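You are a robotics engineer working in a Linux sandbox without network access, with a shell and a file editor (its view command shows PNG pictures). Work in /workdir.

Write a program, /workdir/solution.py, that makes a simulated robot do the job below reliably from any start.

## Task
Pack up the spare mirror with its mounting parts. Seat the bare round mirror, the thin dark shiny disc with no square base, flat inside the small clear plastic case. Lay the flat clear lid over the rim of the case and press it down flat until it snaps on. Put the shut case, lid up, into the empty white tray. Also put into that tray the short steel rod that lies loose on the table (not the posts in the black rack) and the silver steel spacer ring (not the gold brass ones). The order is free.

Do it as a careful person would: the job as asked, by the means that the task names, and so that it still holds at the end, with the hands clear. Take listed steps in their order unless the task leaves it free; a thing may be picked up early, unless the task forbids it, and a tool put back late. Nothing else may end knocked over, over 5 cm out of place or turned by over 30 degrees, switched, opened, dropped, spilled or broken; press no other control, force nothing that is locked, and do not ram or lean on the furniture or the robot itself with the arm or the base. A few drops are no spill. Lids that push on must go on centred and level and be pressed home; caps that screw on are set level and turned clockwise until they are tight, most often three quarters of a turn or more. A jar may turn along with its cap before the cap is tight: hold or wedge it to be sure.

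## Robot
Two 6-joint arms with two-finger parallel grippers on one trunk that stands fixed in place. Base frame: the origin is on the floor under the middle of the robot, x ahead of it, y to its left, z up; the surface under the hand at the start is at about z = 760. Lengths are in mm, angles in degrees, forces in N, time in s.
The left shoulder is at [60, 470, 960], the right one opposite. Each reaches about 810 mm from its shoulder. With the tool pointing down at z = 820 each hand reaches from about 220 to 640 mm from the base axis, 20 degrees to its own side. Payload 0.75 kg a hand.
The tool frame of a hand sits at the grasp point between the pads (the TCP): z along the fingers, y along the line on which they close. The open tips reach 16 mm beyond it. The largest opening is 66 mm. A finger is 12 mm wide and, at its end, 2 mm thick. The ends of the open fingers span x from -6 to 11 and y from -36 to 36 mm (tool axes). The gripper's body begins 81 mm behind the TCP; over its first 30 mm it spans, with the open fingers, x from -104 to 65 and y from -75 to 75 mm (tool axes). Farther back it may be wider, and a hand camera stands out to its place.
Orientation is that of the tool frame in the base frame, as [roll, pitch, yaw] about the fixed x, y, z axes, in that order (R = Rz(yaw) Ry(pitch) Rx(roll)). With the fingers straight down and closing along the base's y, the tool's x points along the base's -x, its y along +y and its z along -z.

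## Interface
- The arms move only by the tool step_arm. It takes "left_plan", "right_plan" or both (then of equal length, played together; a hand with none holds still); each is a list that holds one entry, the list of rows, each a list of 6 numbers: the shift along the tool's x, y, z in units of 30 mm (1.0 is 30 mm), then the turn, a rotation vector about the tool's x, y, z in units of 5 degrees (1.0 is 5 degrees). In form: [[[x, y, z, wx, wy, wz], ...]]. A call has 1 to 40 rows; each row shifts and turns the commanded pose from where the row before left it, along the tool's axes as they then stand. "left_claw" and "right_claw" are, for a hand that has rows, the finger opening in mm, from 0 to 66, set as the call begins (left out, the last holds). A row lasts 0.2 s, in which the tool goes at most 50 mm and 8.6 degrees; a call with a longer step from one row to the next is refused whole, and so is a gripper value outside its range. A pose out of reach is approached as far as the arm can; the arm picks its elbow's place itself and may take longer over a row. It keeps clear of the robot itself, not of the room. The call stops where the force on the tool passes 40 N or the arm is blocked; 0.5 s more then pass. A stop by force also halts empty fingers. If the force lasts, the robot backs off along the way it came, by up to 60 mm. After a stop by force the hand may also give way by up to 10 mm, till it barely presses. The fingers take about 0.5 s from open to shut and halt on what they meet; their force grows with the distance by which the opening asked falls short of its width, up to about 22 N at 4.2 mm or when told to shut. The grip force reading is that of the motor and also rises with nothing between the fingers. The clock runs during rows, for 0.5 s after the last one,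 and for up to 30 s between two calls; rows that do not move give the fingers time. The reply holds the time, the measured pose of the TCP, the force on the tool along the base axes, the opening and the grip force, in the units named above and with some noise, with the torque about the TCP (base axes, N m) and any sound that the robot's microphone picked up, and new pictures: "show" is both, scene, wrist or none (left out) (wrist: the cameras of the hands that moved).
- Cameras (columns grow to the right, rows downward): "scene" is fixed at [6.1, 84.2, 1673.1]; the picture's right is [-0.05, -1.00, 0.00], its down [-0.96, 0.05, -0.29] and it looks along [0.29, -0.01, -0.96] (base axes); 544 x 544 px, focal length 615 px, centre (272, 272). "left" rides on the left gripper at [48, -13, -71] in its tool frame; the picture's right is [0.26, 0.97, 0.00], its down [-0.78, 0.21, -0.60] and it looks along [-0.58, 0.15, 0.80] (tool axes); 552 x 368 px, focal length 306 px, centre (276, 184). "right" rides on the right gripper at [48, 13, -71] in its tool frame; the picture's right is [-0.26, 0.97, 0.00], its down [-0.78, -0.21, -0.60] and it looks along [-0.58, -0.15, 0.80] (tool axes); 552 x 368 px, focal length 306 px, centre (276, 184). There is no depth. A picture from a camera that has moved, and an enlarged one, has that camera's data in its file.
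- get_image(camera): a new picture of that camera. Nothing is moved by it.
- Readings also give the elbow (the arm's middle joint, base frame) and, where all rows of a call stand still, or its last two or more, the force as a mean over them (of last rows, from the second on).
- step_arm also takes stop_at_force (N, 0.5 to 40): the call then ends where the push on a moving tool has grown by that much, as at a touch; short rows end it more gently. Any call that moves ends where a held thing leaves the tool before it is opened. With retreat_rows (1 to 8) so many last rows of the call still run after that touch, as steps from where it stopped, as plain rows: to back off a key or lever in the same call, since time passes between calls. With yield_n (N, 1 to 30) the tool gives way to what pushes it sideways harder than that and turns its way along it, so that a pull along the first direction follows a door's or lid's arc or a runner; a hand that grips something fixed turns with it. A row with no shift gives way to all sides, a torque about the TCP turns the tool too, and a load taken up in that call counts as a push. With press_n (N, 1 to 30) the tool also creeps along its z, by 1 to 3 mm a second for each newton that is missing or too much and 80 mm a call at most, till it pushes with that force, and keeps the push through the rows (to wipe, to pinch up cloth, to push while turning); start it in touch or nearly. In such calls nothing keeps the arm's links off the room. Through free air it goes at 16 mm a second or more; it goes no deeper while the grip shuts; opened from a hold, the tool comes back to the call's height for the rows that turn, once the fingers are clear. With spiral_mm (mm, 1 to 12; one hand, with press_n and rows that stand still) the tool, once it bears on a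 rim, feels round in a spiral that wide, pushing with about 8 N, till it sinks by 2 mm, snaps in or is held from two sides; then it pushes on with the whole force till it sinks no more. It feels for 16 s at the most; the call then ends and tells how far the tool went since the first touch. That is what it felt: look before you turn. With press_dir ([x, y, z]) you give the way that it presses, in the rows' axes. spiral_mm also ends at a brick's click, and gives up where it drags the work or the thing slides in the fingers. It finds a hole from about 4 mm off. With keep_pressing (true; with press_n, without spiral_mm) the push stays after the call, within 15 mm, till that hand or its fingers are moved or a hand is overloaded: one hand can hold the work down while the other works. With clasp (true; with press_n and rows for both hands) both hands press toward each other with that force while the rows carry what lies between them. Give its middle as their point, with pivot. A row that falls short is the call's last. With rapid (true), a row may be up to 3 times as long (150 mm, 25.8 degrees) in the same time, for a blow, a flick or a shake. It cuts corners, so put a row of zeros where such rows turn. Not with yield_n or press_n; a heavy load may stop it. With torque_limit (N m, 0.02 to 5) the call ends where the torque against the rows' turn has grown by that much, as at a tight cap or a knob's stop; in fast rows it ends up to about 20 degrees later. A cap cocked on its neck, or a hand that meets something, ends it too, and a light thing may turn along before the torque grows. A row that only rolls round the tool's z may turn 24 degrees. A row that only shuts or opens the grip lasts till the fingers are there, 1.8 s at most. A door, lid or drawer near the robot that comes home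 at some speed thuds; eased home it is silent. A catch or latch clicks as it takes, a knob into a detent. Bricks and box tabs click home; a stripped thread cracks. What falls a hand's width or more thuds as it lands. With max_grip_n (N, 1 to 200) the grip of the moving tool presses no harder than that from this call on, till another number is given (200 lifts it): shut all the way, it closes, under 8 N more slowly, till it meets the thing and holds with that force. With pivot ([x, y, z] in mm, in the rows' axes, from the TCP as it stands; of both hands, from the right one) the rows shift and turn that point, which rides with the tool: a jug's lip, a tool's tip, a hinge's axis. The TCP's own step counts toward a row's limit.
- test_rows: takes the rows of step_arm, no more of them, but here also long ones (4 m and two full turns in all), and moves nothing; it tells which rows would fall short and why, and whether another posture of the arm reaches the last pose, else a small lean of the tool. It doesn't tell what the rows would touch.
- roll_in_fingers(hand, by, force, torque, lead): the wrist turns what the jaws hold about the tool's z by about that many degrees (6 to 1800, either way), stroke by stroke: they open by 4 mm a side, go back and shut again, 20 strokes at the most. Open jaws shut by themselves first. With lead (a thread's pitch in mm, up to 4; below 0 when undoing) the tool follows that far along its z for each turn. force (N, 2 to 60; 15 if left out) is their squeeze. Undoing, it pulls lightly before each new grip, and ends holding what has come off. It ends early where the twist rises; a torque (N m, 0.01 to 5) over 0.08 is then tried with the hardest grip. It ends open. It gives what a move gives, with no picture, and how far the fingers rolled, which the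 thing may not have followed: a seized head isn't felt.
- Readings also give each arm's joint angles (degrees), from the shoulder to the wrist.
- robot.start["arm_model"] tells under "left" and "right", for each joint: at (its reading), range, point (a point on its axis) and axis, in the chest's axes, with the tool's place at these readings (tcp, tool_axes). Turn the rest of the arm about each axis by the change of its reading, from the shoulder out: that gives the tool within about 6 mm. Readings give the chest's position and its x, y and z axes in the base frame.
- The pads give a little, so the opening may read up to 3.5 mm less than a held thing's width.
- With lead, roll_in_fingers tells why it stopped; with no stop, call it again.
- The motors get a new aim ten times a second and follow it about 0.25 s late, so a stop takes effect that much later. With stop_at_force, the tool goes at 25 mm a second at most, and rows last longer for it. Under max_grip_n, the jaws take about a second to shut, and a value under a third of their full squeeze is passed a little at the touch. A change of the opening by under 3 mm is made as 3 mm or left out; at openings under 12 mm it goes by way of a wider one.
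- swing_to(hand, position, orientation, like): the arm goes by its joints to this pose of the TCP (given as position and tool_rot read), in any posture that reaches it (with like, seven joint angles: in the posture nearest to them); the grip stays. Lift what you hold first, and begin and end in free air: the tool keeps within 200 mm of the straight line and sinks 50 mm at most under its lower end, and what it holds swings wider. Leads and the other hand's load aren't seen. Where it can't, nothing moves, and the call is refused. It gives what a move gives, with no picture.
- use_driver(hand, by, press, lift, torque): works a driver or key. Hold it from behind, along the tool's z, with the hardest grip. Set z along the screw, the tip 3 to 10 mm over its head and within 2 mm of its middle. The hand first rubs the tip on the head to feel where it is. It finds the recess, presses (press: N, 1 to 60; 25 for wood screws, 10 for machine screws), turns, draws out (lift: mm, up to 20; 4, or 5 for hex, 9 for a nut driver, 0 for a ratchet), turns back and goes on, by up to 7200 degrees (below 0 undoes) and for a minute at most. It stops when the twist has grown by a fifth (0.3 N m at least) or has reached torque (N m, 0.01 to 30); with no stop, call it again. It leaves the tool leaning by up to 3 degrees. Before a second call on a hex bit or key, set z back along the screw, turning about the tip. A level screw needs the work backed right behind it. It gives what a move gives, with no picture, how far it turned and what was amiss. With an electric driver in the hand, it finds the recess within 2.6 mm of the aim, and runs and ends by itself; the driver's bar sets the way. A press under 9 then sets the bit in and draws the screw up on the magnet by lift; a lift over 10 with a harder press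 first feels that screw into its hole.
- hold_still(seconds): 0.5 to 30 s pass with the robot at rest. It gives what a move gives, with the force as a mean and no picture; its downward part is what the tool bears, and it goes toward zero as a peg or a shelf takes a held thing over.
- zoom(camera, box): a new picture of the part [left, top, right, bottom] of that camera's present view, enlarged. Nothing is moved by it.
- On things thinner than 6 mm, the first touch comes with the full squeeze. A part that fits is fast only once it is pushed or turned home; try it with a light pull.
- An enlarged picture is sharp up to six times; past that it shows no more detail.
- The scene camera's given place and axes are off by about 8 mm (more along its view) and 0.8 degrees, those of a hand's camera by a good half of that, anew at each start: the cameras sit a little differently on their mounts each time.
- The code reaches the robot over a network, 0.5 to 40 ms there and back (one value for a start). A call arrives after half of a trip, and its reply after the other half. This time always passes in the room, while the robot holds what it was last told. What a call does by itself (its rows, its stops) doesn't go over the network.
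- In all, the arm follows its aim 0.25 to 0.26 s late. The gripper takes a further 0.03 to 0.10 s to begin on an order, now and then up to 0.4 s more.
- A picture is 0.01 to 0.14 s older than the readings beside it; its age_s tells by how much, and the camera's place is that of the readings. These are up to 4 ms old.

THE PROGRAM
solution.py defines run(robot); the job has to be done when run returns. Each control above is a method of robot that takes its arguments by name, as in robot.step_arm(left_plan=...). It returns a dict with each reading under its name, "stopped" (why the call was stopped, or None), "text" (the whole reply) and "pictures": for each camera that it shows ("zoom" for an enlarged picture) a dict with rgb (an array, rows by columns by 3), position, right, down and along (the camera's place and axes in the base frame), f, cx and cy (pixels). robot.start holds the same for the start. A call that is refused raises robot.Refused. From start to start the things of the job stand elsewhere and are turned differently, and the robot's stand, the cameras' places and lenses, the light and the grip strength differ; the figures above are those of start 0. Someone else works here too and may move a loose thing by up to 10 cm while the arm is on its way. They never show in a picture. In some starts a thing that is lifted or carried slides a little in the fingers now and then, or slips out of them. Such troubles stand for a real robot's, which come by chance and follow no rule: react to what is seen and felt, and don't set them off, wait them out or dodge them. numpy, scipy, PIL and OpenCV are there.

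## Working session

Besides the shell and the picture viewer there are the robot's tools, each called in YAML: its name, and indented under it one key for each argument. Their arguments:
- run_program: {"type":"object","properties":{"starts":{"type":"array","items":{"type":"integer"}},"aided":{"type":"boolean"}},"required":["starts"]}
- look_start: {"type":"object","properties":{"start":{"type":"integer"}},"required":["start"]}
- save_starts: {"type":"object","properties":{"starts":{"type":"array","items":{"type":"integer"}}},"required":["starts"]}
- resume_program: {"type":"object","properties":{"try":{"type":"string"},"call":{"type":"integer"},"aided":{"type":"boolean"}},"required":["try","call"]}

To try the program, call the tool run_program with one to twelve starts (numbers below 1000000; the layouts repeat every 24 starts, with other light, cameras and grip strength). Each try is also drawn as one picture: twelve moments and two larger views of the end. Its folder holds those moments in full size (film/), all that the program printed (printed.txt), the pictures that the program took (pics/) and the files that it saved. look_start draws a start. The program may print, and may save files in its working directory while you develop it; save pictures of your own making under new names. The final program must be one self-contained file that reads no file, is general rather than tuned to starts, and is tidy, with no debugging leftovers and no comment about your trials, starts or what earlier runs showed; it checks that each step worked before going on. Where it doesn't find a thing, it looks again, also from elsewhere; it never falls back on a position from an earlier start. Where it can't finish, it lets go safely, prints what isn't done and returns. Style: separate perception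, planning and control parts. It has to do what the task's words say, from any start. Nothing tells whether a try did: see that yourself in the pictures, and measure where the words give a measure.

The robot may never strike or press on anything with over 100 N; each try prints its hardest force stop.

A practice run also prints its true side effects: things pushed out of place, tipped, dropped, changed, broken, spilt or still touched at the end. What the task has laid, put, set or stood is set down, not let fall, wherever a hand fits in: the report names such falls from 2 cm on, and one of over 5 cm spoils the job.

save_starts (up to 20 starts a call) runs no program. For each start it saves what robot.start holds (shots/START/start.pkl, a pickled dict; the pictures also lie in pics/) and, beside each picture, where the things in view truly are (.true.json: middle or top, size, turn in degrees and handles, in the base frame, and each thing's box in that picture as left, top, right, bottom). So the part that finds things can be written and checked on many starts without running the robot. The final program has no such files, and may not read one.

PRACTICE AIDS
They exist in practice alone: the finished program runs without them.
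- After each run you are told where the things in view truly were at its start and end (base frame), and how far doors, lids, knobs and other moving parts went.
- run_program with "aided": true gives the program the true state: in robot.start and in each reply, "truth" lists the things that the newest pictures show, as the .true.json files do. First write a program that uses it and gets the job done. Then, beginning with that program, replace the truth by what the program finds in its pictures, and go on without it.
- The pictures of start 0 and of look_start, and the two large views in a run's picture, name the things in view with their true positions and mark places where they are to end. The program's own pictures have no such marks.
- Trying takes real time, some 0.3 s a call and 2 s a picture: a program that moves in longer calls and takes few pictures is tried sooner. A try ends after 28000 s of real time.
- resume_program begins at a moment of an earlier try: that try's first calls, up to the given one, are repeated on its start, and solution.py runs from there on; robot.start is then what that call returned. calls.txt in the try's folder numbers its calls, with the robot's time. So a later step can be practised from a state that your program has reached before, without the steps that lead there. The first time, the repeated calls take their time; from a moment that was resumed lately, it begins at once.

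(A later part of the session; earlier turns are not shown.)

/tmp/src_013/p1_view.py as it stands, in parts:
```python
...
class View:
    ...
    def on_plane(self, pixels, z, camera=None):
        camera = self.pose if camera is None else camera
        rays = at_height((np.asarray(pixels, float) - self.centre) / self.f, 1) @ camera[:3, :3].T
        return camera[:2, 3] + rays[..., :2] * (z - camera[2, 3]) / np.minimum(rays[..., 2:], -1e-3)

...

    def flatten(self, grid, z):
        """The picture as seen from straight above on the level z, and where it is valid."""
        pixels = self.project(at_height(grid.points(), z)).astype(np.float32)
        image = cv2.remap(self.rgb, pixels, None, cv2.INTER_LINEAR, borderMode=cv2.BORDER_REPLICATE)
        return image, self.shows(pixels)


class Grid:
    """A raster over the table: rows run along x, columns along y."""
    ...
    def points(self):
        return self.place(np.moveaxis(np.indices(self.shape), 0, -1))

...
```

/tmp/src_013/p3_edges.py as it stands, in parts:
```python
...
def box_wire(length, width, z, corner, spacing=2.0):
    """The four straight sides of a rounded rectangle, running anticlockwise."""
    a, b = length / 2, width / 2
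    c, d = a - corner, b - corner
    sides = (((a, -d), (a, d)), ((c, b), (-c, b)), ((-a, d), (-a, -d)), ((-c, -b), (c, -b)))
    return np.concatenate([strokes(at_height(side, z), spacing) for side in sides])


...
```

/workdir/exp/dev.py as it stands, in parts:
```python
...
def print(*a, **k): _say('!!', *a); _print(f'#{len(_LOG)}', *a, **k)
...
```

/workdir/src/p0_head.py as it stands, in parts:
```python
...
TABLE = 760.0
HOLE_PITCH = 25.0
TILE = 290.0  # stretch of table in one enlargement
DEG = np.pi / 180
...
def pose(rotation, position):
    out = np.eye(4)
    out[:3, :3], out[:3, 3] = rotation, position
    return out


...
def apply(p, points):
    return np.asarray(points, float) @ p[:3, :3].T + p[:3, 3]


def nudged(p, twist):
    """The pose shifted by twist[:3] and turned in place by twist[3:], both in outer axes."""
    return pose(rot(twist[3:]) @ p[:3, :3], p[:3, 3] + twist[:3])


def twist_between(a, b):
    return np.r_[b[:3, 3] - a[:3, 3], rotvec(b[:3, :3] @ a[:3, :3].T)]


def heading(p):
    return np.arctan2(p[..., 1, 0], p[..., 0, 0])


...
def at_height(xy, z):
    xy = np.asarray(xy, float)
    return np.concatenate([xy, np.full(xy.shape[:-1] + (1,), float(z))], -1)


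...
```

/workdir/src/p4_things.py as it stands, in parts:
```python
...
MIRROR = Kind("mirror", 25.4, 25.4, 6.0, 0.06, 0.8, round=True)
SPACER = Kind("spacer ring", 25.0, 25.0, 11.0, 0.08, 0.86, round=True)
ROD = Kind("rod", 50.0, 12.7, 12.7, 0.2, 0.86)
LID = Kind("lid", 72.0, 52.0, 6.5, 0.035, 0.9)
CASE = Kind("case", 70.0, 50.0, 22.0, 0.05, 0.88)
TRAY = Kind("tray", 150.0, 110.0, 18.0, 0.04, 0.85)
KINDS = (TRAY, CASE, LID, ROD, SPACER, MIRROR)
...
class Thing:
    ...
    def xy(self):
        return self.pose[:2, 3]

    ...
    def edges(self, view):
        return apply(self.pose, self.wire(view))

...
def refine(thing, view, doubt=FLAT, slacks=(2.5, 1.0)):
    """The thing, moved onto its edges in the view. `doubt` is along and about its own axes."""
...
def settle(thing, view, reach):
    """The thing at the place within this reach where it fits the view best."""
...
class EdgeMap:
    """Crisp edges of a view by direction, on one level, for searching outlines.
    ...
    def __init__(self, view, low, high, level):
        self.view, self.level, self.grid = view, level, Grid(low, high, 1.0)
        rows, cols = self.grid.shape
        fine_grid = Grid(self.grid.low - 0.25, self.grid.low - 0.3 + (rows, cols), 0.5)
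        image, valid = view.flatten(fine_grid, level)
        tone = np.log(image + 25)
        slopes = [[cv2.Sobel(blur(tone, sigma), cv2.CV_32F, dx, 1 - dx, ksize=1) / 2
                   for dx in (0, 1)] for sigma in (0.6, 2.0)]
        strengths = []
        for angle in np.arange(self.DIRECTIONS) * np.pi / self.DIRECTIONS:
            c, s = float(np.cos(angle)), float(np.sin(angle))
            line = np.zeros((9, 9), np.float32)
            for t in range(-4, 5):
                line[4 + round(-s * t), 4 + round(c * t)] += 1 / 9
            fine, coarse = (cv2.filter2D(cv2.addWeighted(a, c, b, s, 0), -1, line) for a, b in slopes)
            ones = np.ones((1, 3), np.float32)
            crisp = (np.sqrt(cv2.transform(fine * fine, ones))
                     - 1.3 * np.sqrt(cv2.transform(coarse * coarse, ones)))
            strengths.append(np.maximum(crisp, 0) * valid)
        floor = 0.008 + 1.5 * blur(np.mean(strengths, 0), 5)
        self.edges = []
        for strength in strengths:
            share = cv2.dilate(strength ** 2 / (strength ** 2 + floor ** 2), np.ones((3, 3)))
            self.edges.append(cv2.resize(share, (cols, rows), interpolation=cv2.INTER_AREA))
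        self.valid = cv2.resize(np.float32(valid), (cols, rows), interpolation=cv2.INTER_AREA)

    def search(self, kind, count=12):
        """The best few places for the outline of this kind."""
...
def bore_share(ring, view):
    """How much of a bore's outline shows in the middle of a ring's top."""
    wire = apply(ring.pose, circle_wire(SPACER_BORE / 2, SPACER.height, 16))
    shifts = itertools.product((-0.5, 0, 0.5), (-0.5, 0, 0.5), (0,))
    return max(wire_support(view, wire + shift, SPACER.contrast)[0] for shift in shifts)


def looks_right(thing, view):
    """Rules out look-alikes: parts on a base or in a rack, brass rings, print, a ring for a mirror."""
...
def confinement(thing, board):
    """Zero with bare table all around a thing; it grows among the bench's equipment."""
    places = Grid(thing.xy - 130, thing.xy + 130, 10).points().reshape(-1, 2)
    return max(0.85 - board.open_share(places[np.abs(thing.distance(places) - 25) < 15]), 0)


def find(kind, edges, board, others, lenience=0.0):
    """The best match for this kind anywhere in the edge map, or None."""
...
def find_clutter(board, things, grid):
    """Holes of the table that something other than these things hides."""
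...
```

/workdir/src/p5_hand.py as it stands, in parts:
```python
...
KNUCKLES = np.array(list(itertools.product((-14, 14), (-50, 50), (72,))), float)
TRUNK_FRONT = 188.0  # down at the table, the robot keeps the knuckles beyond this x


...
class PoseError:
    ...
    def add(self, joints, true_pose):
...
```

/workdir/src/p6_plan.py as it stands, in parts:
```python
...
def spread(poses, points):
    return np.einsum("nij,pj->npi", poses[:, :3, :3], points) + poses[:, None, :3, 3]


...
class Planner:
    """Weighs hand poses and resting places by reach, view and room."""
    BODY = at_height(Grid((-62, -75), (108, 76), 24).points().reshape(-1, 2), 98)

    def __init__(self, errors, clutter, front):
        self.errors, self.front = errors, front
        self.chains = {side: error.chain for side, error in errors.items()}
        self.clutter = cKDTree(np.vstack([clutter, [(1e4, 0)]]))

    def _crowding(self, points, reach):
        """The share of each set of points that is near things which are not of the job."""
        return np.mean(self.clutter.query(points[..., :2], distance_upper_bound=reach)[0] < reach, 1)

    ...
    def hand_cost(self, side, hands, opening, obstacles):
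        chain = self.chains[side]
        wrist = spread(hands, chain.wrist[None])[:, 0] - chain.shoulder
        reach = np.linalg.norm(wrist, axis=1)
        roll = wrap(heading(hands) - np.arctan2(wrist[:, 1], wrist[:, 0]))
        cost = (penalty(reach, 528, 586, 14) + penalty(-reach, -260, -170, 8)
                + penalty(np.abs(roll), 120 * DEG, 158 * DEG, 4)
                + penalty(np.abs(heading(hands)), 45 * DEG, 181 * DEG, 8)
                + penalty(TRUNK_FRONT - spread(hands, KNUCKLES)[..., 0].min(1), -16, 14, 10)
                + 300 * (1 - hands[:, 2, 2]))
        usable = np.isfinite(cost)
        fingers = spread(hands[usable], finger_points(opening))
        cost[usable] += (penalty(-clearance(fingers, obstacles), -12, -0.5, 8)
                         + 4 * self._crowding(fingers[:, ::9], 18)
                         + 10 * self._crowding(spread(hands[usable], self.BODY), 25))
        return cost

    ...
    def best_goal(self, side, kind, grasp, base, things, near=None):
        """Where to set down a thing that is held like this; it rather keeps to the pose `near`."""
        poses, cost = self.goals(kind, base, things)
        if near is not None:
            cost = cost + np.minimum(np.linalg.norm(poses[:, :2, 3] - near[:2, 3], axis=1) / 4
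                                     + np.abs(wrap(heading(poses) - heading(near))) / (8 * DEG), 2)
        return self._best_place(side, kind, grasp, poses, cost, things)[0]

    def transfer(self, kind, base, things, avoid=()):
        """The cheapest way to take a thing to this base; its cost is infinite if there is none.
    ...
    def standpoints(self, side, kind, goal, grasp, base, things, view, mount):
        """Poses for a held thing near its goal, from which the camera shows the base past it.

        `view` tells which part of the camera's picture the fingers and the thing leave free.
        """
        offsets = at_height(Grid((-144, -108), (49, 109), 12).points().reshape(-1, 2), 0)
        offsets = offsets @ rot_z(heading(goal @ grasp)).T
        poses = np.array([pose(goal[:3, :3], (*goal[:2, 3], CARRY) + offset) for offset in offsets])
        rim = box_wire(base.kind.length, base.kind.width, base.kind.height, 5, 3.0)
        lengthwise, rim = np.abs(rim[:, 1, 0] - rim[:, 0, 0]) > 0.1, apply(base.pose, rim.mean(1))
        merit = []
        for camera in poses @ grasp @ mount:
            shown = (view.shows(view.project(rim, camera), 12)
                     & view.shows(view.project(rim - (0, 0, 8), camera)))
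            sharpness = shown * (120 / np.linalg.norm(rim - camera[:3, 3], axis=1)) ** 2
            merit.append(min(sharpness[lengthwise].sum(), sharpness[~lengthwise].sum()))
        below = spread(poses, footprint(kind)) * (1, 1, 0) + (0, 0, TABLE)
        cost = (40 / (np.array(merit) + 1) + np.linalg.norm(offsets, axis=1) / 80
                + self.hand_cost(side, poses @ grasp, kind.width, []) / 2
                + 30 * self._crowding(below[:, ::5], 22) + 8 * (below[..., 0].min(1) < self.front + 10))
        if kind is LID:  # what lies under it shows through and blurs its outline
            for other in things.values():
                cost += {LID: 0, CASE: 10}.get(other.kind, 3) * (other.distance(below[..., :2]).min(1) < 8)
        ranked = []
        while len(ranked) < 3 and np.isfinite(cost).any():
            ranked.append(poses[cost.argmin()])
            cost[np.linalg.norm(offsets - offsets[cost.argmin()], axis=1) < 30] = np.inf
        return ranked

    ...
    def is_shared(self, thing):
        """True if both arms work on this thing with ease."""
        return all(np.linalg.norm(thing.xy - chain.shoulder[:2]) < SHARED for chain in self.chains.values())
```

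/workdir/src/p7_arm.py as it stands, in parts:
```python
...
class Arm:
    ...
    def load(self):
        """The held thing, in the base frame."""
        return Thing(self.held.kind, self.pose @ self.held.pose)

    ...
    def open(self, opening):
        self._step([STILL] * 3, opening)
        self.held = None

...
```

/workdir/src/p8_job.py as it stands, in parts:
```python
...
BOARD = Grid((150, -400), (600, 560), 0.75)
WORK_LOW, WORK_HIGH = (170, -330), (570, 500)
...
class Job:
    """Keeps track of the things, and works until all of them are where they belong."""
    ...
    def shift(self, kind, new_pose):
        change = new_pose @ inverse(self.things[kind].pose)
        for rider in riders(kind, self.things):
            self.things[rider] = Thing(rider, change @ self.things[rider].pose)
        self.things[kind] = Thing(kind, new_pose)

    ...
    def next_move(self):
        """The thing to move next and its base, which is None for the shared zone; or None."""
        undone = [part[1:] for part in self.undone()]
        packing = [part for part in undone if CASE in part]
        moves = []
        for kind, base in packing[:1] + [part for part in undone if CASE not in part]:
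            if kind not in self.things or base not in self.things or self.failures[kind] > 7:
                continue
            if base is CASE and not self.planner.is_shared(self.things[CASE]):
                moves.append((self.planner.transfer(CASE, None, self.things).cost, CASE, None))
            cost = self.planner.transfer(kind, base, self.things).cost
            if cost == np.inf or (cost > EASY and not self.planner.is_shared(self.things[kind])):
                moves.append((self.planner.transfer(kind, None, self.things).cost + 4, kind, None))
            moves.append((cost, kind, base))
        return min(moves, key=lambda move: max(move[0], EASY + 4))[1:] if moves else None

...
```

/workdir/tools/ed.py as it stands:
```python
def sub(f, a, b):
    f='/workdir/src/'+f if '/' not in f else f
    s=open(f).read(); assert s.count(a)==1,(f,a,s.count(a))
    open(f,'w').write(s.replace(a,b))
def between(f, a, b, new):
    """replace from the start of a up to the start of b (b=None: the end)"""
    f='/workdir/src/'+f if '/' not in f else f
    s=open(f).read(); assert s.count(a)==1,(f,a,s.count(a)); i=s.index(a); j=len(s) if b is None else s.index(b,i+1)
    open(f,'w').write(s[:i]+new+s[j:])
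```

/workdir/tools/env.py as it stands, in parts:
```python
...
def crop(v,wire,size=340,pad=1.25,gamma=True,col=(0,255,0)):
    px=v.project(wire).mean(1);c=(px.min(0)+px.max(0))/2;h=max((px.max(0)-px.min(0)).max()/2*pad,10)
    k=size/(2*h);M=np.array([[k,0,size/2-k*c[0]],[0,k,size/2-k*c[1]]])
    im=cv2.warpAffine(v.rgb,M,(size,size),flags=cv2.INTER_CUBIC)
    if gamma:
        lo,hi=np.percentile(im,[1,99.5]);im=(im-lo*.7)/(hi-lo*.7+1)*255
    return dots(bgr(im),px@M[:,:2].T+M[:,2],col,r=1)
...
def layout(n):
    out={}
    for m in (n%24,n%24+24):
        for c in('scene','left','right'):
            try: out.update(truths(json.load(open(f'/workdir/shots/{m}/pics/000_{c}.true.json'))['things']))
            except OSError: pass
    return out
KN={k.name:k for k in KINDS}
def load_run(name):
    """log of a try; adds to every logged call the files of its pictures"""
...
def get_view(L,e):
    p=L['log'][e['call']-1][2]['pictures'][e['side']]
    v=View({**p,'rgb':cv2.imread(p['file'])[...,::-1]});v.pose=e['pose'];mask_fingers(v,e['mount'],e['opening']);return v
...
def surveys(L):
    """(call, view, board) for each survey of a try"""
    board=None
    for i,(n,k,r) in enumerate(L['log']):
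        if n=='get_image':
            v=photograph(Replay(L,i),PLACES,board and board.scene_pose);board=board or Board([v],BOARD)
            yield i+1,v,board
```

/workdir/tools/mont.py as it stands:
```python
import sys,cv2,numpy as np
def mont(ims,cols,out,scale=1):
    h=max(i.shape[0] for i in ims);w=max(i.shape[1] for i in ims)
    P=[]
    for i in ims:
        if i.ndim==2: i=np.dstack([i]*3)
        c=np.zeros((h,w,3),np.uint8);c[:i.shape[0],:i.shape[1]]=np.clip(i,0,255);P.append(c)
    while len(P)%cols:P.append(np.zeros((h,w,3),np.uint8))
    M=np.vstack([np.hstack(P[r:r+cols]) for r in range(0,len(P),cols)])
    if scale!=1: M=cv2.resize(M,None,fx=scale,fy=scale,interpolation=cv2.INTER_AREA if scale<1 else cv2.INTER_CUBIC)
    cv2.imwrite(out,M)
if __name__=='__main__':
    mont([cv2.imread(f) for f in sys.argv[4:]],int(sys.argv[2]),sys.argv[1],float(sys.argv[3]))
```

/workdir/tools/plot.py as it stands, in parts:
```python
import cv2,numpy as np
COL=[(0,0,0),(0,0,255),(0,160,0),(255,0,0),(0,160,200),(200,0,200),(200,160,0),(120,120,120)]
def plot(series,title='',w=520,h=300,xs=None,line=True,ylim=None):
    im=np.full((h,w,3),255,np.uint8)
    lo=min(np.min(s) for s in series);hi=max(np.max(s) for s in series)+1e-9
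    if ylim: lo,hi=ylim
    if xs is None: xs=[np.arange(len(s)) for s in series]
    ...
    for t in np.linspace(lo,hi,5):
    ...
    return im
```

View /workdir/v/a.png

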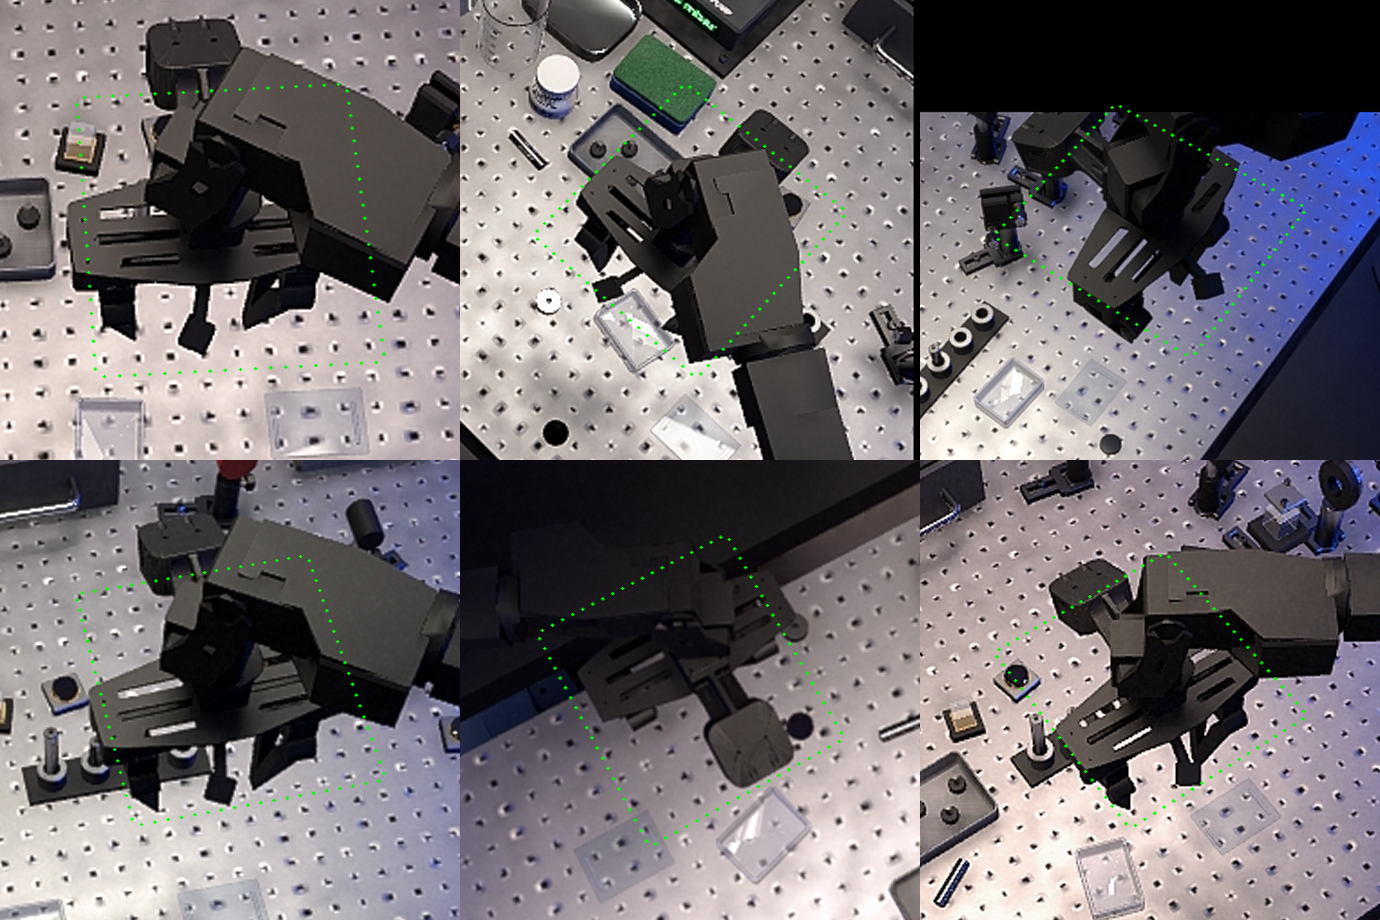

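```bash
cd /workdir && cat > /tmp/b1.py <<'EOF'
exec(open('/workdir/tools/env.py').read())
import os
CROSS=np.vstack([Grid((-30,-80),(31,81),10).points().reshape(-1,2),Grid((30,-25),(123,26),10).points().reshape(-1,2),Grid((-65,-20),(-29,21),10).points().reshape(-1,2)])
def others(n):
    out={}
    for m in (n%24,n%24+24):
        for c in('scene','left','right'):
            try:
                for e in json.load(open(f'/workdir/shots/{m}/pics/000_{c}.true.json'))['things']:
                    if 'centre' in e: out[e['name']]=e
            except OSError: pass
    return out
if __name__=='__main__':
  for d in sorted(glob.glob('/workdir/runs/'+sys.argv[1]+'*')):
    L=pickle.load(open(d+'/log.pkl','rb')); n=int(d.split('start')[1]); lay=layout(n)
    tr=[e for e in L['spots'] if e['kind']=='rod' and e['ok']][0]; off=tr['thing'][:2,3]-lay[ROD].xy
    dy=lay[LID].xy[1]+140; tall={'bottle':((535,385+dy),37,950),'mount':((529,-220+dy),30,880),'beaker':((535,290+dy),37,855),'post':((510,-20+dy),7,841)}
    best={k:(999,) for k in tall}
    for m in L['moves']:
        tw=twist_between(m['start'],m['end'])
        for s in np.linspace(0,1,12):
            P=apply(nudged(m['start'],tw*s),at_height(CROSS,98))
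            for k,(c,r,top) in tall.items():
                g=np.linalg.norm(P[:,:2]-off-c,axis=1)-r; g=np.where(g>0,np.hypot(g,np.maximum(P[:,2]-top,0)),np.where(P[:,2]>top,P[:,2]-top,g)).min()
                if g<best[k][0]: best[k]=(round(g),m['call'],m['held'],round(s,1))
    print(os.path.basename(d),n%24,{k:v for k,v in best.items() if v[0]<35})
EOF
python3 /tmp/b1.py '02[5-9]'
```

```text
025_start100 4 {'bottle': (1, 139, None, np.float64(0.0)), 'beaker': (9, 160, None, np.float64(0.0)), 'post': (22, 23, 'case', np.float64(0.0))}
025_start101 5 {}
025_start102 6 {}
025_start103 7 {'beaker': (28, 117, 'case', np.float64(1.0)), 'post': (19, 153, 'rod', np.float64(0.0))}
025_start104 8 {'post': (24, 64, 'rod', np.float64(0.0))}
025_start105 9 {'post': (19, 149, None, np.float64(1.0))}
025_start106 10 {'beaker': (16, 128, 'case', np.float64(0.7)), 'post': (26, 164, 'rod', np.float64(0.0))}
025_start107 11 {'post': (31, 174, None, np.float64(1.0))}
025_start96 0 {'bottle': (13, 172, 'rod', np.float64(0.0)), 'beaker': (7, 173, 'rod', np.float64(1.0))}
025_start97 1 {}
025_start98 2 {'beaker': (12, 114, None, np.float64(0.0)), 'post': (23, 164, 'spacer ring', np.float64(0.0))}
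025_start99 3 {'beaker': (8, 149, 'rod', np.float64(0.0))}
026_start101 5 {}
026_start104 8 {'beaker': (23, 163, None, np.float64(0.0)), 'post': (24, 150, 'rod', np.float64(0.0))}
027_start24 0 {}
027_start27 3 {'beaker': (8, 48, 'rod', np.float64(0.0))}
027_start29 5 {}
027_start32 8 {'post': (23, 97, 'rod', np.float64(0.0))}
027_start36 12 {}
027_start37 13 {'bottle': (17, 71, None, np.float64(1.0)), 'beaker': (17, 70, None, np.float64(0.0))}
028_start27 3 {'bottle': (11, 75, None, np.float64(0.7)), 'beaker': (8, 84, 'rod', np.float64(0.0))}
028_start29 5 {}
028_start32 8 {'post': (22, 76, 'rod', np.float64(0.0))}
028_start37 13 {}
029_start108 12 {}
029_start109 13 {}
029_start110 14 {}
029_start111 15 {}
029_start112 16 {'post': (20, 18, 'case', np.float64(0.0))}
029_start113 17 {'post': (24, 149, None, np.float64(1.0))}
029_start114 18 {'beaker': (18, 104, None, np.float64(0.0)), 'post': (31, 90, 'case', np.float64(0.0))}
029_start115 19 {'beaker': (32, 180, 'case', np.float64(0.4)), 'post': (22, 81, None, np.float64(0.0))}
029_start116 20 {'bottle': (-7, 160, None, np.float64(0.0)), 'beaker': (9, 158, None, np.float64(0.0)), 'post': (28, 20, 'case', np.float64(0.0))}
029_start117 21 {'post': (28, 187, None, np.float64(0.9))}
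029_start118 22 {'bottle': (31, 313, None, np.float64(0.1)), 'beaker': (12, 311, None, np.float64(0.0)), 'post': (20, 144, None, np.float64(0.0))}
029_start119 23 {}
```

```bash
cd /workdir && cat /tmp/p1.py; cat > /tmp/c0.py <<'EOF'
exec(open('/workdir/tools/env.py').read())
import os
out={}
for d in sorted(glob.glob('/workdir/runs/02[59]*')):
    L=load_run(os.path.basename(d)); n=int(d.split('start')[1])
    c,v,b=next(surveys(L)); things={}
    for e in L['spots']:
        if e['ok'] and KN[e['kind']] not in things: things[KN[e['kind']]]=Thing(KN[e['kind']],e['thing'])
    out[n%24]=dict(start=L['start'],clutter=find_clutter(b,things.values(),BOARD),front=b.front,things={k.name:t.pose for k,t in things.items()})
pickle.dump(out,open('/tmp/lay.pkl','wb'))
ims=[]
for n in (20,4,0,21,9,16):
    o=out[n]; im=np.full((450,960,3),255,np.uint8)
    P=lambda p:(int(560-p[1]),int(600-p[0]))
    for p in o['clutter']: cv2.circle(im,P(p),6,(0,0,0),-1)
    for k,p in o['things'].items(): cv2.polylines(im,[np.array([P(q) for q in apply(p,box_wire(KN[k].length,KN[k].width,0,1,5).mean(1))])],True,(0,0,255))
    dy=layout(n)[LID].xy[1]+140; cv2.circle(im,P((535,385+dy)),37,(255,0,0),2); cv2.circle(im,P((529,-220+dy)),30,(255,0,0),2)
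    ims.append(cv2.resize(im,None,fx=.7,fy=.7,interpolation=cv2.INTER_AREA))
mont(ims,2,'/workdir/v/a.png')
EOF
python3 /tmp/c0.py
```

```text
exec(open('tools/env.py').read())
st=pickle.load(open('shots/0/start.pkl','rb'))
ch={s:Chain(st,s) for s in('left','right')}
print({s:(c.shoulder,c.wrist) for s,c in ch.items()})
cl=Grid((490,-300),(600,450),25).points().reshape(-1,2)
P=Planner({s:PoseError(c) for s,c in ch.items()},cl,200)
for n in range(24):
    T=layout(n);s=f'{n:2d}';t0=time.time()
    if len(T)<6: print(n,'missing',[k.name for k in KINDS if k not in T]);continue
    def do(k,b):
        global s
        p=P.transfer(k,b,T)
        if p.cost>EASY and b is not None and not P.is_shared(T[k]):
            s+=f' (direct {p.cost:.0f})';do(k,None);p=P.transfer(k,b,T)
        if not np.isfinite(p.cost): s+=f' | {k.name[:3]} BLOCKED';return
        g=P.best_goal(p.side,k,p.grasp,b,T);h=T[k].pose@p.grasp
        s+=f' | {k.name[:3]} {p.side[0]} {p.cost:.1f} h{heading(h)/DEG:.0f}>{heading(g@p.grasp)/DEG:.0f}'+(' L' if h[2,2]<0.999 else '')+(f' @{g[0,3]:.0f},{g[1,3]:.0f}' if b is None else '')
        D=g@inverse(T[k].pose)
        for r in riders(k,T): T[r]=Thing(r,D@T[r].pose)
    if not P.is_shared(T[CASE]): do(CASE,None)
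    for k,b in((MIRROR,CASE),(LID,CASE),(CASE,TRAY),(SPACER,TRAY),(ROD,TRAY)): do(k,b)
    print(s,f'{time.time()-t0:.1f}s')
```

View /workdir/v/a.png

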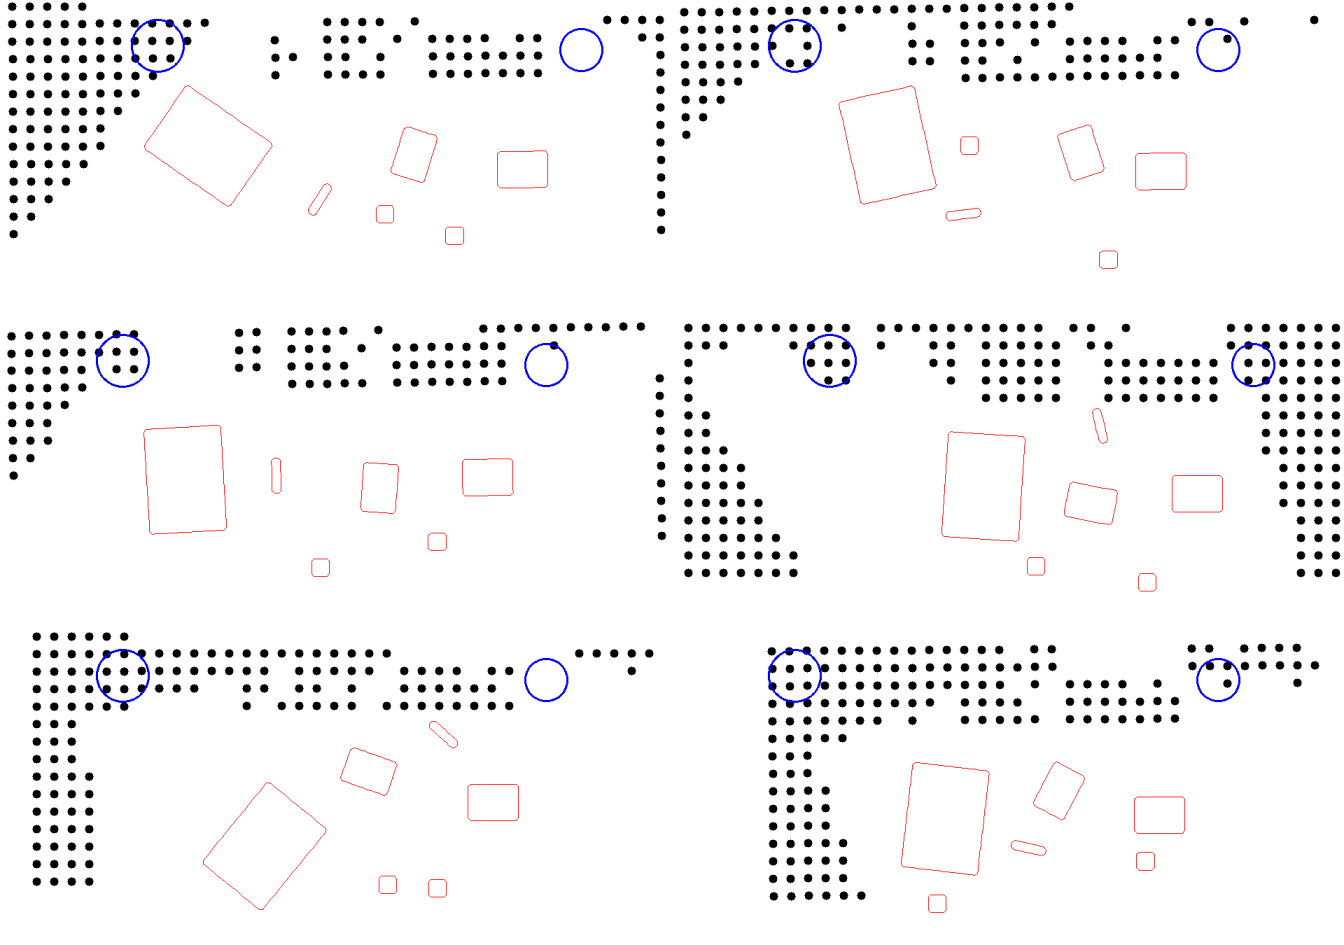

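```bash
cd /workdir && cat > /tmp/e2.py <<'EOF'
exec(open('/workdir/tools/ed.py').read())
sub('p5_hand.py','''TRUNK_FRONT = 188.0  # down at the table, the robot keeps the knuckles beyond this x
''','''BODY = at_height([(x, y) for x in (-28, 28) for y in (-78, -40, 40, 78)]  # its rail and housings
                 + [(x, y) for x in (-62, 60, 90, 120) for y in (-24, 0, 24)], 98)
''')
sub('p0_head.py','''HOLE_PITCH = 25.0
''','''TRUNK_FRONT, TRUNK_TOP = 188.0, 840.0  # the robot's trunk, with a margin in x, next to the table
HOLE_PITCH = 25.0
''')
sub('p6_plan.py','''    BODY = at_height(Grid((-62, -75), (108, 76), 24).points().reshape(-1, 2), 98)

''','''
''')
sub('p6_plan.py','''10 * self._crowding(spread(hands[usable], self.BODY), 25))''','''WB * self._crowding(spread(hands[usable], BODY), RB))''')
EOF
python3 /tmp/e2.py; cat > /tmp/p2.py <<'EOF'
exec(open('/workdir/tools/env.py').read())
CROSS=np.vstack([Grid((-30,-80),(31,81),10).points().reshape(-1,2),Grid((30,-25),(123,26),10).points().reshape(-1,2),Grid((-65,-20),(-29,21),10).points().reshape(-1,2)])
D=pickle.load(open('/tmp/lay.pkl','rb'))
if len(sys.argv)>2: WB,RB=float(sys.argv[1]),float(sys.argv[2])
class R: pass
for n in sorted(D):
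    o=D[n]; r=R(); r.start=o['start']; j=Job(r); j.things={KN[k]:Thing(KN[k],p) for k,p in o['things'].items()}
    P=j.planner=Planner({s:a.error for s,a in j.arms.items()},o['clutter'],o['front']); T=j.things
    lay=layout(n); off=T[LID].xy-lay[LID].xy; off=off*(np.linalg.norm(off)<20); dy=lay[LID].xy[1]+140; s=''; gap=[999,999]
    for step in range(12):
        mv=j.next_move()
        if mv is None: break
        k,b=mv; p=P.transfer(k,b,T)
        if not np.isfinite(p.cost): s+=' BLOCKED'; break
        g=P.best_goal(p.side,k,p.grasp,b,T); h=T[k].pose@p.grasp
        for H in (h,g@p.grasp):
            Q=apply(H,at_height(CROSS,98))[:,:2]-off
            gap=np.minimum(gap,[np.linalg.norm(Q-(535,385+dy),axis=1).min()-37,np.linalg.norm(Q-(529,-220+dy),axis=1).min()-30])
        s+=f' |{k.name[:3]}{"" if b else "*"} {p.side[0]}{p.cost:.0f} {heading(h)/DEG:.0f}>{heading(g@p.grasp)/DEG:.0f}'+('L' if h[2,2]<0.999 else '')
        j.shift(k,g); j.shut|=(k,b)==(LID,CASE)
    print(f'{n:2d} {gap[0]:4.0f} {gap[1]:4.0f}',s,flush=True)
EOF
(python3 /tmp/p2.py 10 25 > /tmp/o1.txt &  python3 /tmp/p2.py 20 30 > /tmp/o2.txt; wait); cat /tmp/o1.txt; echo; cat /tmp/o2.txt
```

```text
 0   63   78  |cas* l1 -4>-0 |mir r3 -45>90 |lid r1 91>-0 |cas l1 -0>-87 |spa l0 0>3 |rod l1 1>3
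 1  112   78  |mir r2 0>64 |lid r1 90>-26 |cas l4 -26>-31 |spa l0 0>29 |rod l13 20>59
 2   80   77  |cas* l9 53>0 |mir r6 0>90 |lid r3 89>0 |cas l1 0>-5 |spa l0 0>55 |rod* r13 29>0L |rod l2 0>85
 3   56   78  |cas* r4 78>0 |mir r3 60>90 |lid r1 90>0 |cas l0 0>-25 |spa l0 -45>35 |rod l4 84>65
 4   27   78  |cas* r5 18>0 |mir r4 15>90 |lid r1 91>0 |cas l1 0>-77 |spa l1 60>13 |rod l3 -83>13
 5   83   78  |cas* r7 67>30L |mir r2 -45>-60 |lid r1 90>30 |cas l1 30>68 |spa l1 0>68 |rod l4 -10>-22
 6   99   78  |cas* r5 87>0 |mir r3 -45>90 |lid r1 90>0 |cas l1 0>78 |spa l2 0>-57 |rod l6 14>-12
 7   61   48  |cas* r4 -66>60 |mir r2 0>-30 |lid r1 91>60 |cas l2 60>22 |spa l0 0>-53 |rod* r5 -26>-30 |rod l2 -30>-68
 8  127   78  |cas* l1 -61>30 |mir r2 0>-60 |lid r1 90>30 |cas l1 30>-91 |spa l0 0>-1 |rod l12 27>-1
 9  154   56  |cas* l4 71>60 |mir r2 0>-30 |lid r1 90>60 |cas l0 60>51 |spa l0 0>-39 |rod* r10 48>60 |rod l1 60>-39
10   59   78  |cas* l1 -91>-0 |mir r3 0>90 |lid r1 90>-0 |cas l2 -0>86 |spa l1 0>56 |rod l12 -34>86
11   92   75  |mir* r0 0>0 |mir r14 0>41L |lid* r2 90>60 |spa l0 0>-8 |rod l5 49>-8 |lid l18 60>-49L |cas* r18 -49>-0 |cas l3 -0>-98
12  104   78  |mir l3 0>-83 |lid r2 90>7 |cas l1 7>-85 |spa l1 0>5 |rod l6 83>5
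13  102   78  |cas* l4 -74>-0 |mir l3 0>-90 |lid r1 90>-0 |cas l0 -0>-20 |spa l0 0>40 |rod l2 83>70
14  143   78  |cas* r1 89>0 |mir r3 0>90 |lid r1 90>0 |cas l0 0>-57 |spa l0 0>33 |rod* r5 48>60 |rod l1 60>33
15   51   78  |cas* r1 -59>90 |mir r2 0>-0 |lid r2 89>90 |cas l1 -90>-30 |spa l0 45>30 |rod l18 -43>60L
16  123   78  |cas* l8 -28>-30 |mir r2 0>60 |lid r1 90>-30 |cas l2 -30>83 |spa l1 0>-7 |rod l2 77>-7
17  132   78  |cas* l8 -6>-30 |mir l4 45>60 |lid r1 90>-30 |cas l2 -30>76 |spa l0 0>-14 |rod l10 29>-14
18   46   78  |mir l6 0>71 |lid r5 90>-19 |cas l6 -19>8 |spa l0 -60>-52 |rod l7 -62>-82
19  101   78  |mir r15 0>88L |lid* r3 90>-30 |lid r15 -30>-2L |spa l0 0>-5 |rod l5 18>-5 |cas* r16 -2>-0L |cas l6 -0>-95
20   29   78  |cas* r10 -17>90 |mir r2 -45>-0 |lid r3 90>90 |cas l3 -90>-35 |spa l0 0>25 |rod l1 -32>55
21   86   78  |cas* r1 79>30 |mir l3 -30>-60 |lid r1 90>30 |cas l1 30>-94 |spa* r0 0>0 |spa l1 0>41 |rod* r11 13>0 |rod l4 0>-4
22   39   78  |spa l0 0>3 |rod l0 -48>3 |mir l18 -30>-39L |lid* r1 90>0 |lid r18 0>51L |cas* r21 51>0L |cas l6 0>-87
23  154   78  |cas* r3 90>0 |mir r3 -60>90 |lid r1 91>0 |cas l2 0>-61 |spa l0 -0>29 |rod l14 -66>29L

 0   63   78  |cas* l1 -4>-0 |mir r3 -45>90 |lid r1 91>-0 |cas l1 -0>-87 |spa l0 0>3 |rod l3 1>3
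 1  125   78  |mir r2 0>64 |lid r1 90>-26 |cas l4 -26>-31 |spa l0 30>29 |rod l17 20>59L
 2   71   77  |cas* l9 53>0 |mir r6 0>90 |lid r3 89>0 |cas l3 0>85 |spa l1 0>-80 |rod* r18 29>0L |rod l5 0>-95
 3   56   78  |cas* r4 78>0 |mir r3 60>90 |lid r1 90>0 |cas l0 0>-25 |spa l0 -45>35 |rod l7 84>65
 4   27   78  |cas* r8 18>0 |mir r4 15>90 |lid r1 91>0 |cas l1 0>-77 |spa l1 60>13 |rod l5 -83>13
 5   82   78  |cas* r10 67>30L |mir r2 -45>-60 |lid r1 90>30 |cas l1 30>-22 |spa l3 0>-67 |rod* l3 -10>-30 |rod l10 -30>-22
 6   99   78  |cas* r7 87>0 |mir r3 -45>90 |lid r1 90>0 |cas l1 0>78 |spa l4 0>-102 |rod* l3 14>0 |rod l10 0>-12
 7   61   78  |cas* r4 -66>60 |mir r2 0>-30 |lid r1 91>60 |cas l2 60>22 |spa l0 0>-53 |rod* r11 154>0 |rod l3 0>-68
 8  127   78  |cas* l1 -61>30 |mir r2 0>-60 |lid r1 90>30 |cas l1 30>-91 |spa l0 0>-1 |rod l16 -153>-1
 9  154   56  |cas* l6 71>60 |mir r2 0>-30 |lid r1 90>60 |cas l0 60>51 |spa l0 0>-39 |rod* r17 48>60 |rod l1 60>-39
10   63   78  |cas* l1 -91>-0 |mir r3 0>90 |lid r1 90>-0 |cas l2 -0>86 |spa l1 0>41 |rod* l14 -34>-60 |rod l6 -60>86
11   89   78  |mir* r0 0>0 |spa l0 0>-8 |rod l8 -131>-8 |mir r18 0>41L |lid* r1 90>0 |lid l21 0>-49L |cas* r21 131>0 |cas l7 0>-98
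12  104   78  |mir l3 0>-83 |lid r2 90>7 |cas l1 7>-85 |spa l1 0>5 |rod l7 83>5
13  102   78  |cas* l6 -74>-0 |mir l3 0>-90 |lid r1 90>-0 |cas l0 -0>-20 |spa l0 0>40 |rod l2 83>70
14  132   78  |cas* r1 89>0 |mir r3 0>90 |lid r1 90>0 |cas l0 0>-57 |spa l1 0>-57 |rod* r7 48>60L |rod l7 60>-147
15   51   78  |cas* r1 -59>90 |mir r2 0>-0 |lid r2 89>90 |cas l1 -90>-30 |spa l0 45>30 |rod l23 -43>60L
16  123   78  |cas* l10 -28>-30 |mir r2 0>60 |lid r1 90>-30 |cas l2 -30>83 |spa l1 0>-7 |rod l2 77>-7
17  132   78  |cas* l9 -6>-30 |mir l4 45>60 |lid r1 90>-30 |cas l2 -30>76 |spa l0 0>-14 |rod l14 -151>-14
18   46   78  |mir l6 0>71 |lid r7 90>-19 |cas l8 -19>8 |spa l0 -60>-52 |rod* l12 -62>-30 |rod l2 -30>-82
19  101   78  |spa l0 0>-5 |rod l11 -162>-5 |mir r18 0>88L |lid* r1 90>0 |lid r20 0>-2L |cas* r21 -2>-0L |cas l6 -0>-95
20   21   78  |cas* r12 -17>90 |mir r2 -45>-0 |lid r3 90>90 |cas l4 -90>55 |spa l2 0>-110 |rod l9 -32>-125
21   89   78  |cas* r1 79>30 |mir l3 -30>-60 |lid r1 90>30 |cas l1 30>-94 |spa* r0 0>0 |spa l2 0>41 |rod* r18 13>0L |rod l7 0>-4
22   41   78  |spa l0 0>3 |rod l0 -48>3 |mir l22 -30>-39L |lid* r1 90>0 |lid r22 0>51L |cas* r26 51>0L |cas l6 0>-87
23  154   78  |cas* r3 90>0 |mir r3 -60>90 |lid r1 91>0 |cas l2 0>-61 |spa l0 -0>29 |rod l17 -66>29L
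```

```bash
cd /workdir && cat > /tmp/e3.py <<'EOF'
exec(open('/workdir/tools/ed.py').read())
sub('p6_plan.py','''WB * self._crowding(spread(hands[usable], BODY), RB))''','''10 * self._crowding(spread(hands[usable], BODY), 25))''')
sub('p6_plan.py','''                + 30 * self._crowding(below[:, ::5], 22) + 8 * (below[..., 0].min(1) < self.front + 10))
''','''                + 30 * self._crowding(below[:, ::5], 22) + 8 * (below[..., 0].min(1) < self.front + 10))
        cost[below[..., 0].min(1) < TRUNK_FRONT + 5] = np.inf
''')
sub('p1_view.py','''    def flatten(self, grid, z):''','''    def past_trunk(self):
        """This view, which is from well above, without the part that the robot's trunk takes up."""
        view, pixels = copy.copy(self), np.indices(self.valid.shape[::-1]).T
        view.valid = self.valid * (self.on_plane(pixels, TRUNK_TOP)[..., 0] > TRUNK_FRONT)
        return view

    def flatten(self, grid, z):''')
sub('p4_things.py','''        self.view, self.level, self.grid = view, level, Grid(low, high, 1.0)
''','''        self.view, self.level, self.grid = view.past_trunk(), level, Grid(low, high, 1.0)
''')
sub('p4_things.py','''        image, valid = view.flatten(fine_grid, level)
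''','''        image, valid = self.view.flatten(fine_grid, level)
''')
sub('p8_job.py','''            if base is CASE and not self.planner.is_shared(self.things[CASE]):
                moves.append((self.planner.transfer(CASE, None, self.things).cost, CASE, None))
''','''            if base is CASE and not self.planner.is_shared(self.things[CASE]) and self.failures[CASE] < 4:
                cost = self.planner.transfer(CASE, None, self.things).cost
                moves.append((cost / 3, CASE, None))  # it has to be lifted from there in any case
''')
EOF
python3 /tmp/e3.py; cat > /tmp/s1.py <<'EOF'
exec(open('/workdir/tools/env.py').read())
import os
runs=sorted(glob.glob('/workdir/runs/02[59]*'))[int(sys.argv[1])::2]
for d in runs:
    L=load_run(os.path.basename(d)); n=int(d.split('start')[1]); c,v,b=next(surveys(L)); t0=time.time()
    E=EdgeMap(v,WORK_LOW,WORK_HIGH,TABLE+10); got={}; lay=layout(n)
    for k in KINDS:
        t=find(k,E,b,list(got.values()))
        if t: got[k]=t
    off=np.median([got[k].xy-lay[k].xy for k in got],0)
    print(n,' '.join(f"{k.name[:3]} "+(f"{np.linalg.norm(got[k].xy-lay[k].xy-off):.1f}/{got[k].support:.2f}/{got[k].shown:.2f}" if k in got else 'MISSING') for k in KINDS),f'{time.time()-t0:.1f}s',flush=True)
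    if n==108:
        for e in L['views']:
            if e['call'] in (14,127):
                w=get_view(L,e); xy=(200,370); E=EdgeMap(w,np.maximum(np.subtract(xy,(150,230)),WORK_LOW),np.minimum(np.add(xy,(270,230)),WORK_HIGH),TABLE+10)
                t=find(TRAY,E,b,[]); print('  hand',e['call'],t and (t.xy-off,t.support,t.shown))
EOF
(python3 /tmp/s1.py 0 > /tmp/o1.txt &  python3 /tmp/s1.py 1 > /tmp/o2.txt; wait); cat /tmp/o1.txt /tmp/o2.txt; python3 /tmp/p2.py | grep -E "^(11|19|22| 1|12|18)"
```

```text
100 tra 2.9/1.00/1.00 cas 1.3/1.00/1.00 lid 2.7/1.00/1.00 rod 2.1/0.99/1.00 spa 1.3/0.99/1.00 mir 2.7/0.96/1.00 4.9s
102 tra 0.2/1.00/1.00 cas 0.2/1.00/1.00 lid 0.3/1.00/1.00 rod 0.1/1.00/1.00 spa 0.3/1.00/1.00 mir 0.2/0.99/1.00 4.1s
104 tra 1.3/0.94/1.00 cas 0.1/1.00/1.00 lid 1.7/1.00/1.00 rod 0.5/0.97/1.00 spa 0.9/0.97/1.00 mir MISSING 4.0s
106 tra 0.1/0.99/1.00 cas 0.1/0.99/1.00 lid 0.0/1.00/1.00 rod 0.3/1.00/1.00 spa 0.4/1.00/1.00 mir 0.6/1.00/1.00 4.0s
96 tra 3.4/0.97/1.00 cas 0.7/1.00/1.00 lid 2.9/1.00/1.00 rod 1.7/1.00/1.00 spa 2.1/1.00/1.00 mir 2.4/1.00/1.00 4.4s
98 tra 3.7/0.93/1.00 cas 1.6/1.00/1.00 lid 1.8/1.00/1.00 rod 1.5/1.00/1.00 spa 1.0/1.00/1.00 mir 2.3/1.00/1.00 4.1s
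108 tra 1.1/0.92/0.70 cas 0.1/1.00/1.00 lid 0.3/1.00/1.00 rod 0.0/1.00/1.00 spa 0.1/1.00/1.00 mir MISSING 4.1s
  hand 14 (array([251.43, 343.82]), np.float32(1.0), np.float64(0.5428571428571428))
  hand 127 (array([265.96, 345.12]), np.float32(0.9886652), np.float64(0.5714285714285714))
110 tra 1.7/1.00/1.00 cas 0.7/1.00/1.00 lid 0.6/1.00/1.00 rod 0.4/1.00/1.00 spa 0.9/1.00/1.00 mir 0.7/1.00/1.00 4.0s
112 tra 0.4/1.00/1.00 cas 0.4/1.00/1.00 lid 1.1/1.00/1.00 rod 0.3/1.00/1.00 spa 1.2/1.00/0.89 mir 0.9/1.00/1.00 4.0s
114 tra 0.3/1.00/1.00 cas 0.2/1.00/1.00 lid 0.2/1.00/1.00 rod 0.2/1.00/1.00 spa 0.1/1.00/1.00 mir 0.1/1.00/1.00 4.3s
116 tra 1.9/0.99/1.00 cas 0.3/1.00/1.00 lid 1.1/1.00/1.00 rod 0.9/1.00/1.00 spa 0.5/0.99/1.00 mir 0.4/1.00/1.00 4.0s
118 tra 1.9/1.00/1.00 cas 0.4/1.00/1.00 lid 0.7/1.00/1.00 rod 0.3/1.00/1.00 spa 1.2/1.00/1.00 mir 0.8/1.00/1.00 3.7s
101 tra 1.3/1.00/1.00 cas 0.4/1.00/1.00 lid 0.9/1.00/1.00 rod 0.5/1.00/1.00 spa 0.8/1.00/1.00 mir 0.6/0.97/1.00 3.8s
103 tra 2.8/1.00/1.00 cas 0.4/1.00/1.00 lid 1.1/1.00/1.00 rod 1.2/1.00/1.00 spa 1.2/1.00/1.00 mir 1.1/1.00/1.00 4.1s
105 tra 0.3/1.00/1.00 cas 0.1/1.00/1.00 lid 0.2/1.00/1.00 rod 0.3/1.00/1.00 spa 0.3/1.00/1.00 mir 0.1/1.00/1.00 4.2s
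107 tra 1.3/1.00/1.00 cas 0.2/1.00/1.00 lid 0.4/1.00/1.00 rod 0.8/1.00/1.00 spa 0.9/1.00/1.00 mir 0.6/1.00/1.00 4.3s
97 tra 1.7/1.00/0.97 cas 0.1/1.00/1.00 lid 1.0/1.00/1.00 rod 0.5/1.00/1.00 spa 0.4/0.98/1.00 mir 0.9/1.00/1.00 3.4s
99 tra 1.9/1.00/1.00 cas 0.3/1.00/1.00 lid 0.7/1.00/1.00 rod 1.4/1.00/1.00 spa 0.3/0.99/1.00 mir 0.7/0.88/1.00 4.3s
109 tra 0.1/0.99/1.00 cas 0.2/1.00/1.00 lid 0.2/1.00/1.00 rod 0.2/0.99/1.00 spa 0.1/0.92/1.00 mir 0.1/1.00/1.00 4.0s
111 tra 2.6/0.98/1.00 cas 1.4/1.00/1.00 lid 2.0/1.00/1.00 rod 1.2/1.00/1.00 spa 0.5/0.99/1.00 mir 0.4/1.00/1.00 4.5s
113 tra 0.7/1.00/1.00 cas 0.1/1.00/1.00 lid 0.5/1.00/1.00 rod 0.6/0.99/1.00 spa 0.5/1.00/1.00 mir 0.1/0.97/1.00 4.2s
115 tra 0.3/1.00/1.00 cas 0.3/1.00/1.00 lid 0.1/1.00/1.00 rod 0.1/0.99/1.00 spa 0.3/1.00/1.00 mir 0.1/1.00/1.00 3.4s
117 tra 0.7/0.93/1.00 cas 0.1/1.00/1.00 lid 0.2/1.00/1.00 rod 0.1/1.00/1.00 spa 0.2/1.00/0.72 mir 0.2/1.00/1.00 4.1s
119 tra 1.8/0.99/1.00 cas 0.3/1.00/1.00 lid 0.9/1.00/1.00 rod 0.7/0.99/1.00 spa 0.6/0.99/1.00 mir 0.6/1.00/1.00 3.7s
 1  112   78  |mir r2 0>64 |lid r1 90>-26 |cas l4 -26>-31 |spa l0 0>29 |rod l13 20>59
11   49   75  |cas* r18 -49>60 |mir r2 0>-30 |lid r1 90>60 |cas l1 60>82 |spa l1 0>-38 |rod l9 49>-8
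12  104   78  |mir l3 0>-83 |lid r2 90>7 |cas l1 7>-85 |spa l1 0>5 |rod l6 83>5
18   46   78  |mir l6 0>71 |lid r5 90>-19 |cas l6 -19>8 |spa l0 -60>-52 |rod l7 -62>-82
19   71   78  |cas* r21 -2>30L |mir r7 -45>-60 |lid r1 90>30 |cas l4 30>-5 |spa l2 0>-5 |rod l10 18>-5
22   45   78  |cas* r21 51>-30L |mir r2 30>60 |lid r1 90>-30 |cas l1 -30>-87 |spa l0 0>3 |rod l1 -48>3
```

```bash
cd /workdir && cat > /tmp/s2.py <<'EOF'
exec(open('/workdir/tools/env.py').read())
ims=[]
for name in ('025_start104','029_start108'):
    L=load_run(name); c,v,b=next(surveys(L)); E=EdgeMap(v,WORK_LOW,WORK_HIGH,TABLE+10)
    p=[e for e in L['spots'] if e['kind']=='mirror' and e['ok']][0]['thing']
    print([(g.xy.round(),round(g.support,2)) for g in E.search(MIRROR) if np.linalg.norm(g.xy-p[:2,3])<15],p[:2,3])
    t=settle(Thing(MIRROR,p),E.view,6); print(t.support,t.shown,confinement(t,b),looks_right(t,E.view),bore_share(refine(Thing(SPACER,t.pose),E.view),E.view))
    ims.append(crop(E.view,t.edges(E.view),size=400,pad=3,gamma=False))
mont(ims,2,'/workdir/v/a.png')
EOF
python3 /tmp/s2.py
```

```text
[(array([ 269., -102.]), np.float32(0.64))] [ 270.2  -102.85]
0.71503806 1.0 0 True 0.031360544
[(array([226., 131.]), np.float32(0.62))] [226.96 131.54]
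0.6659744 1.0 0 True 0.019950815
```

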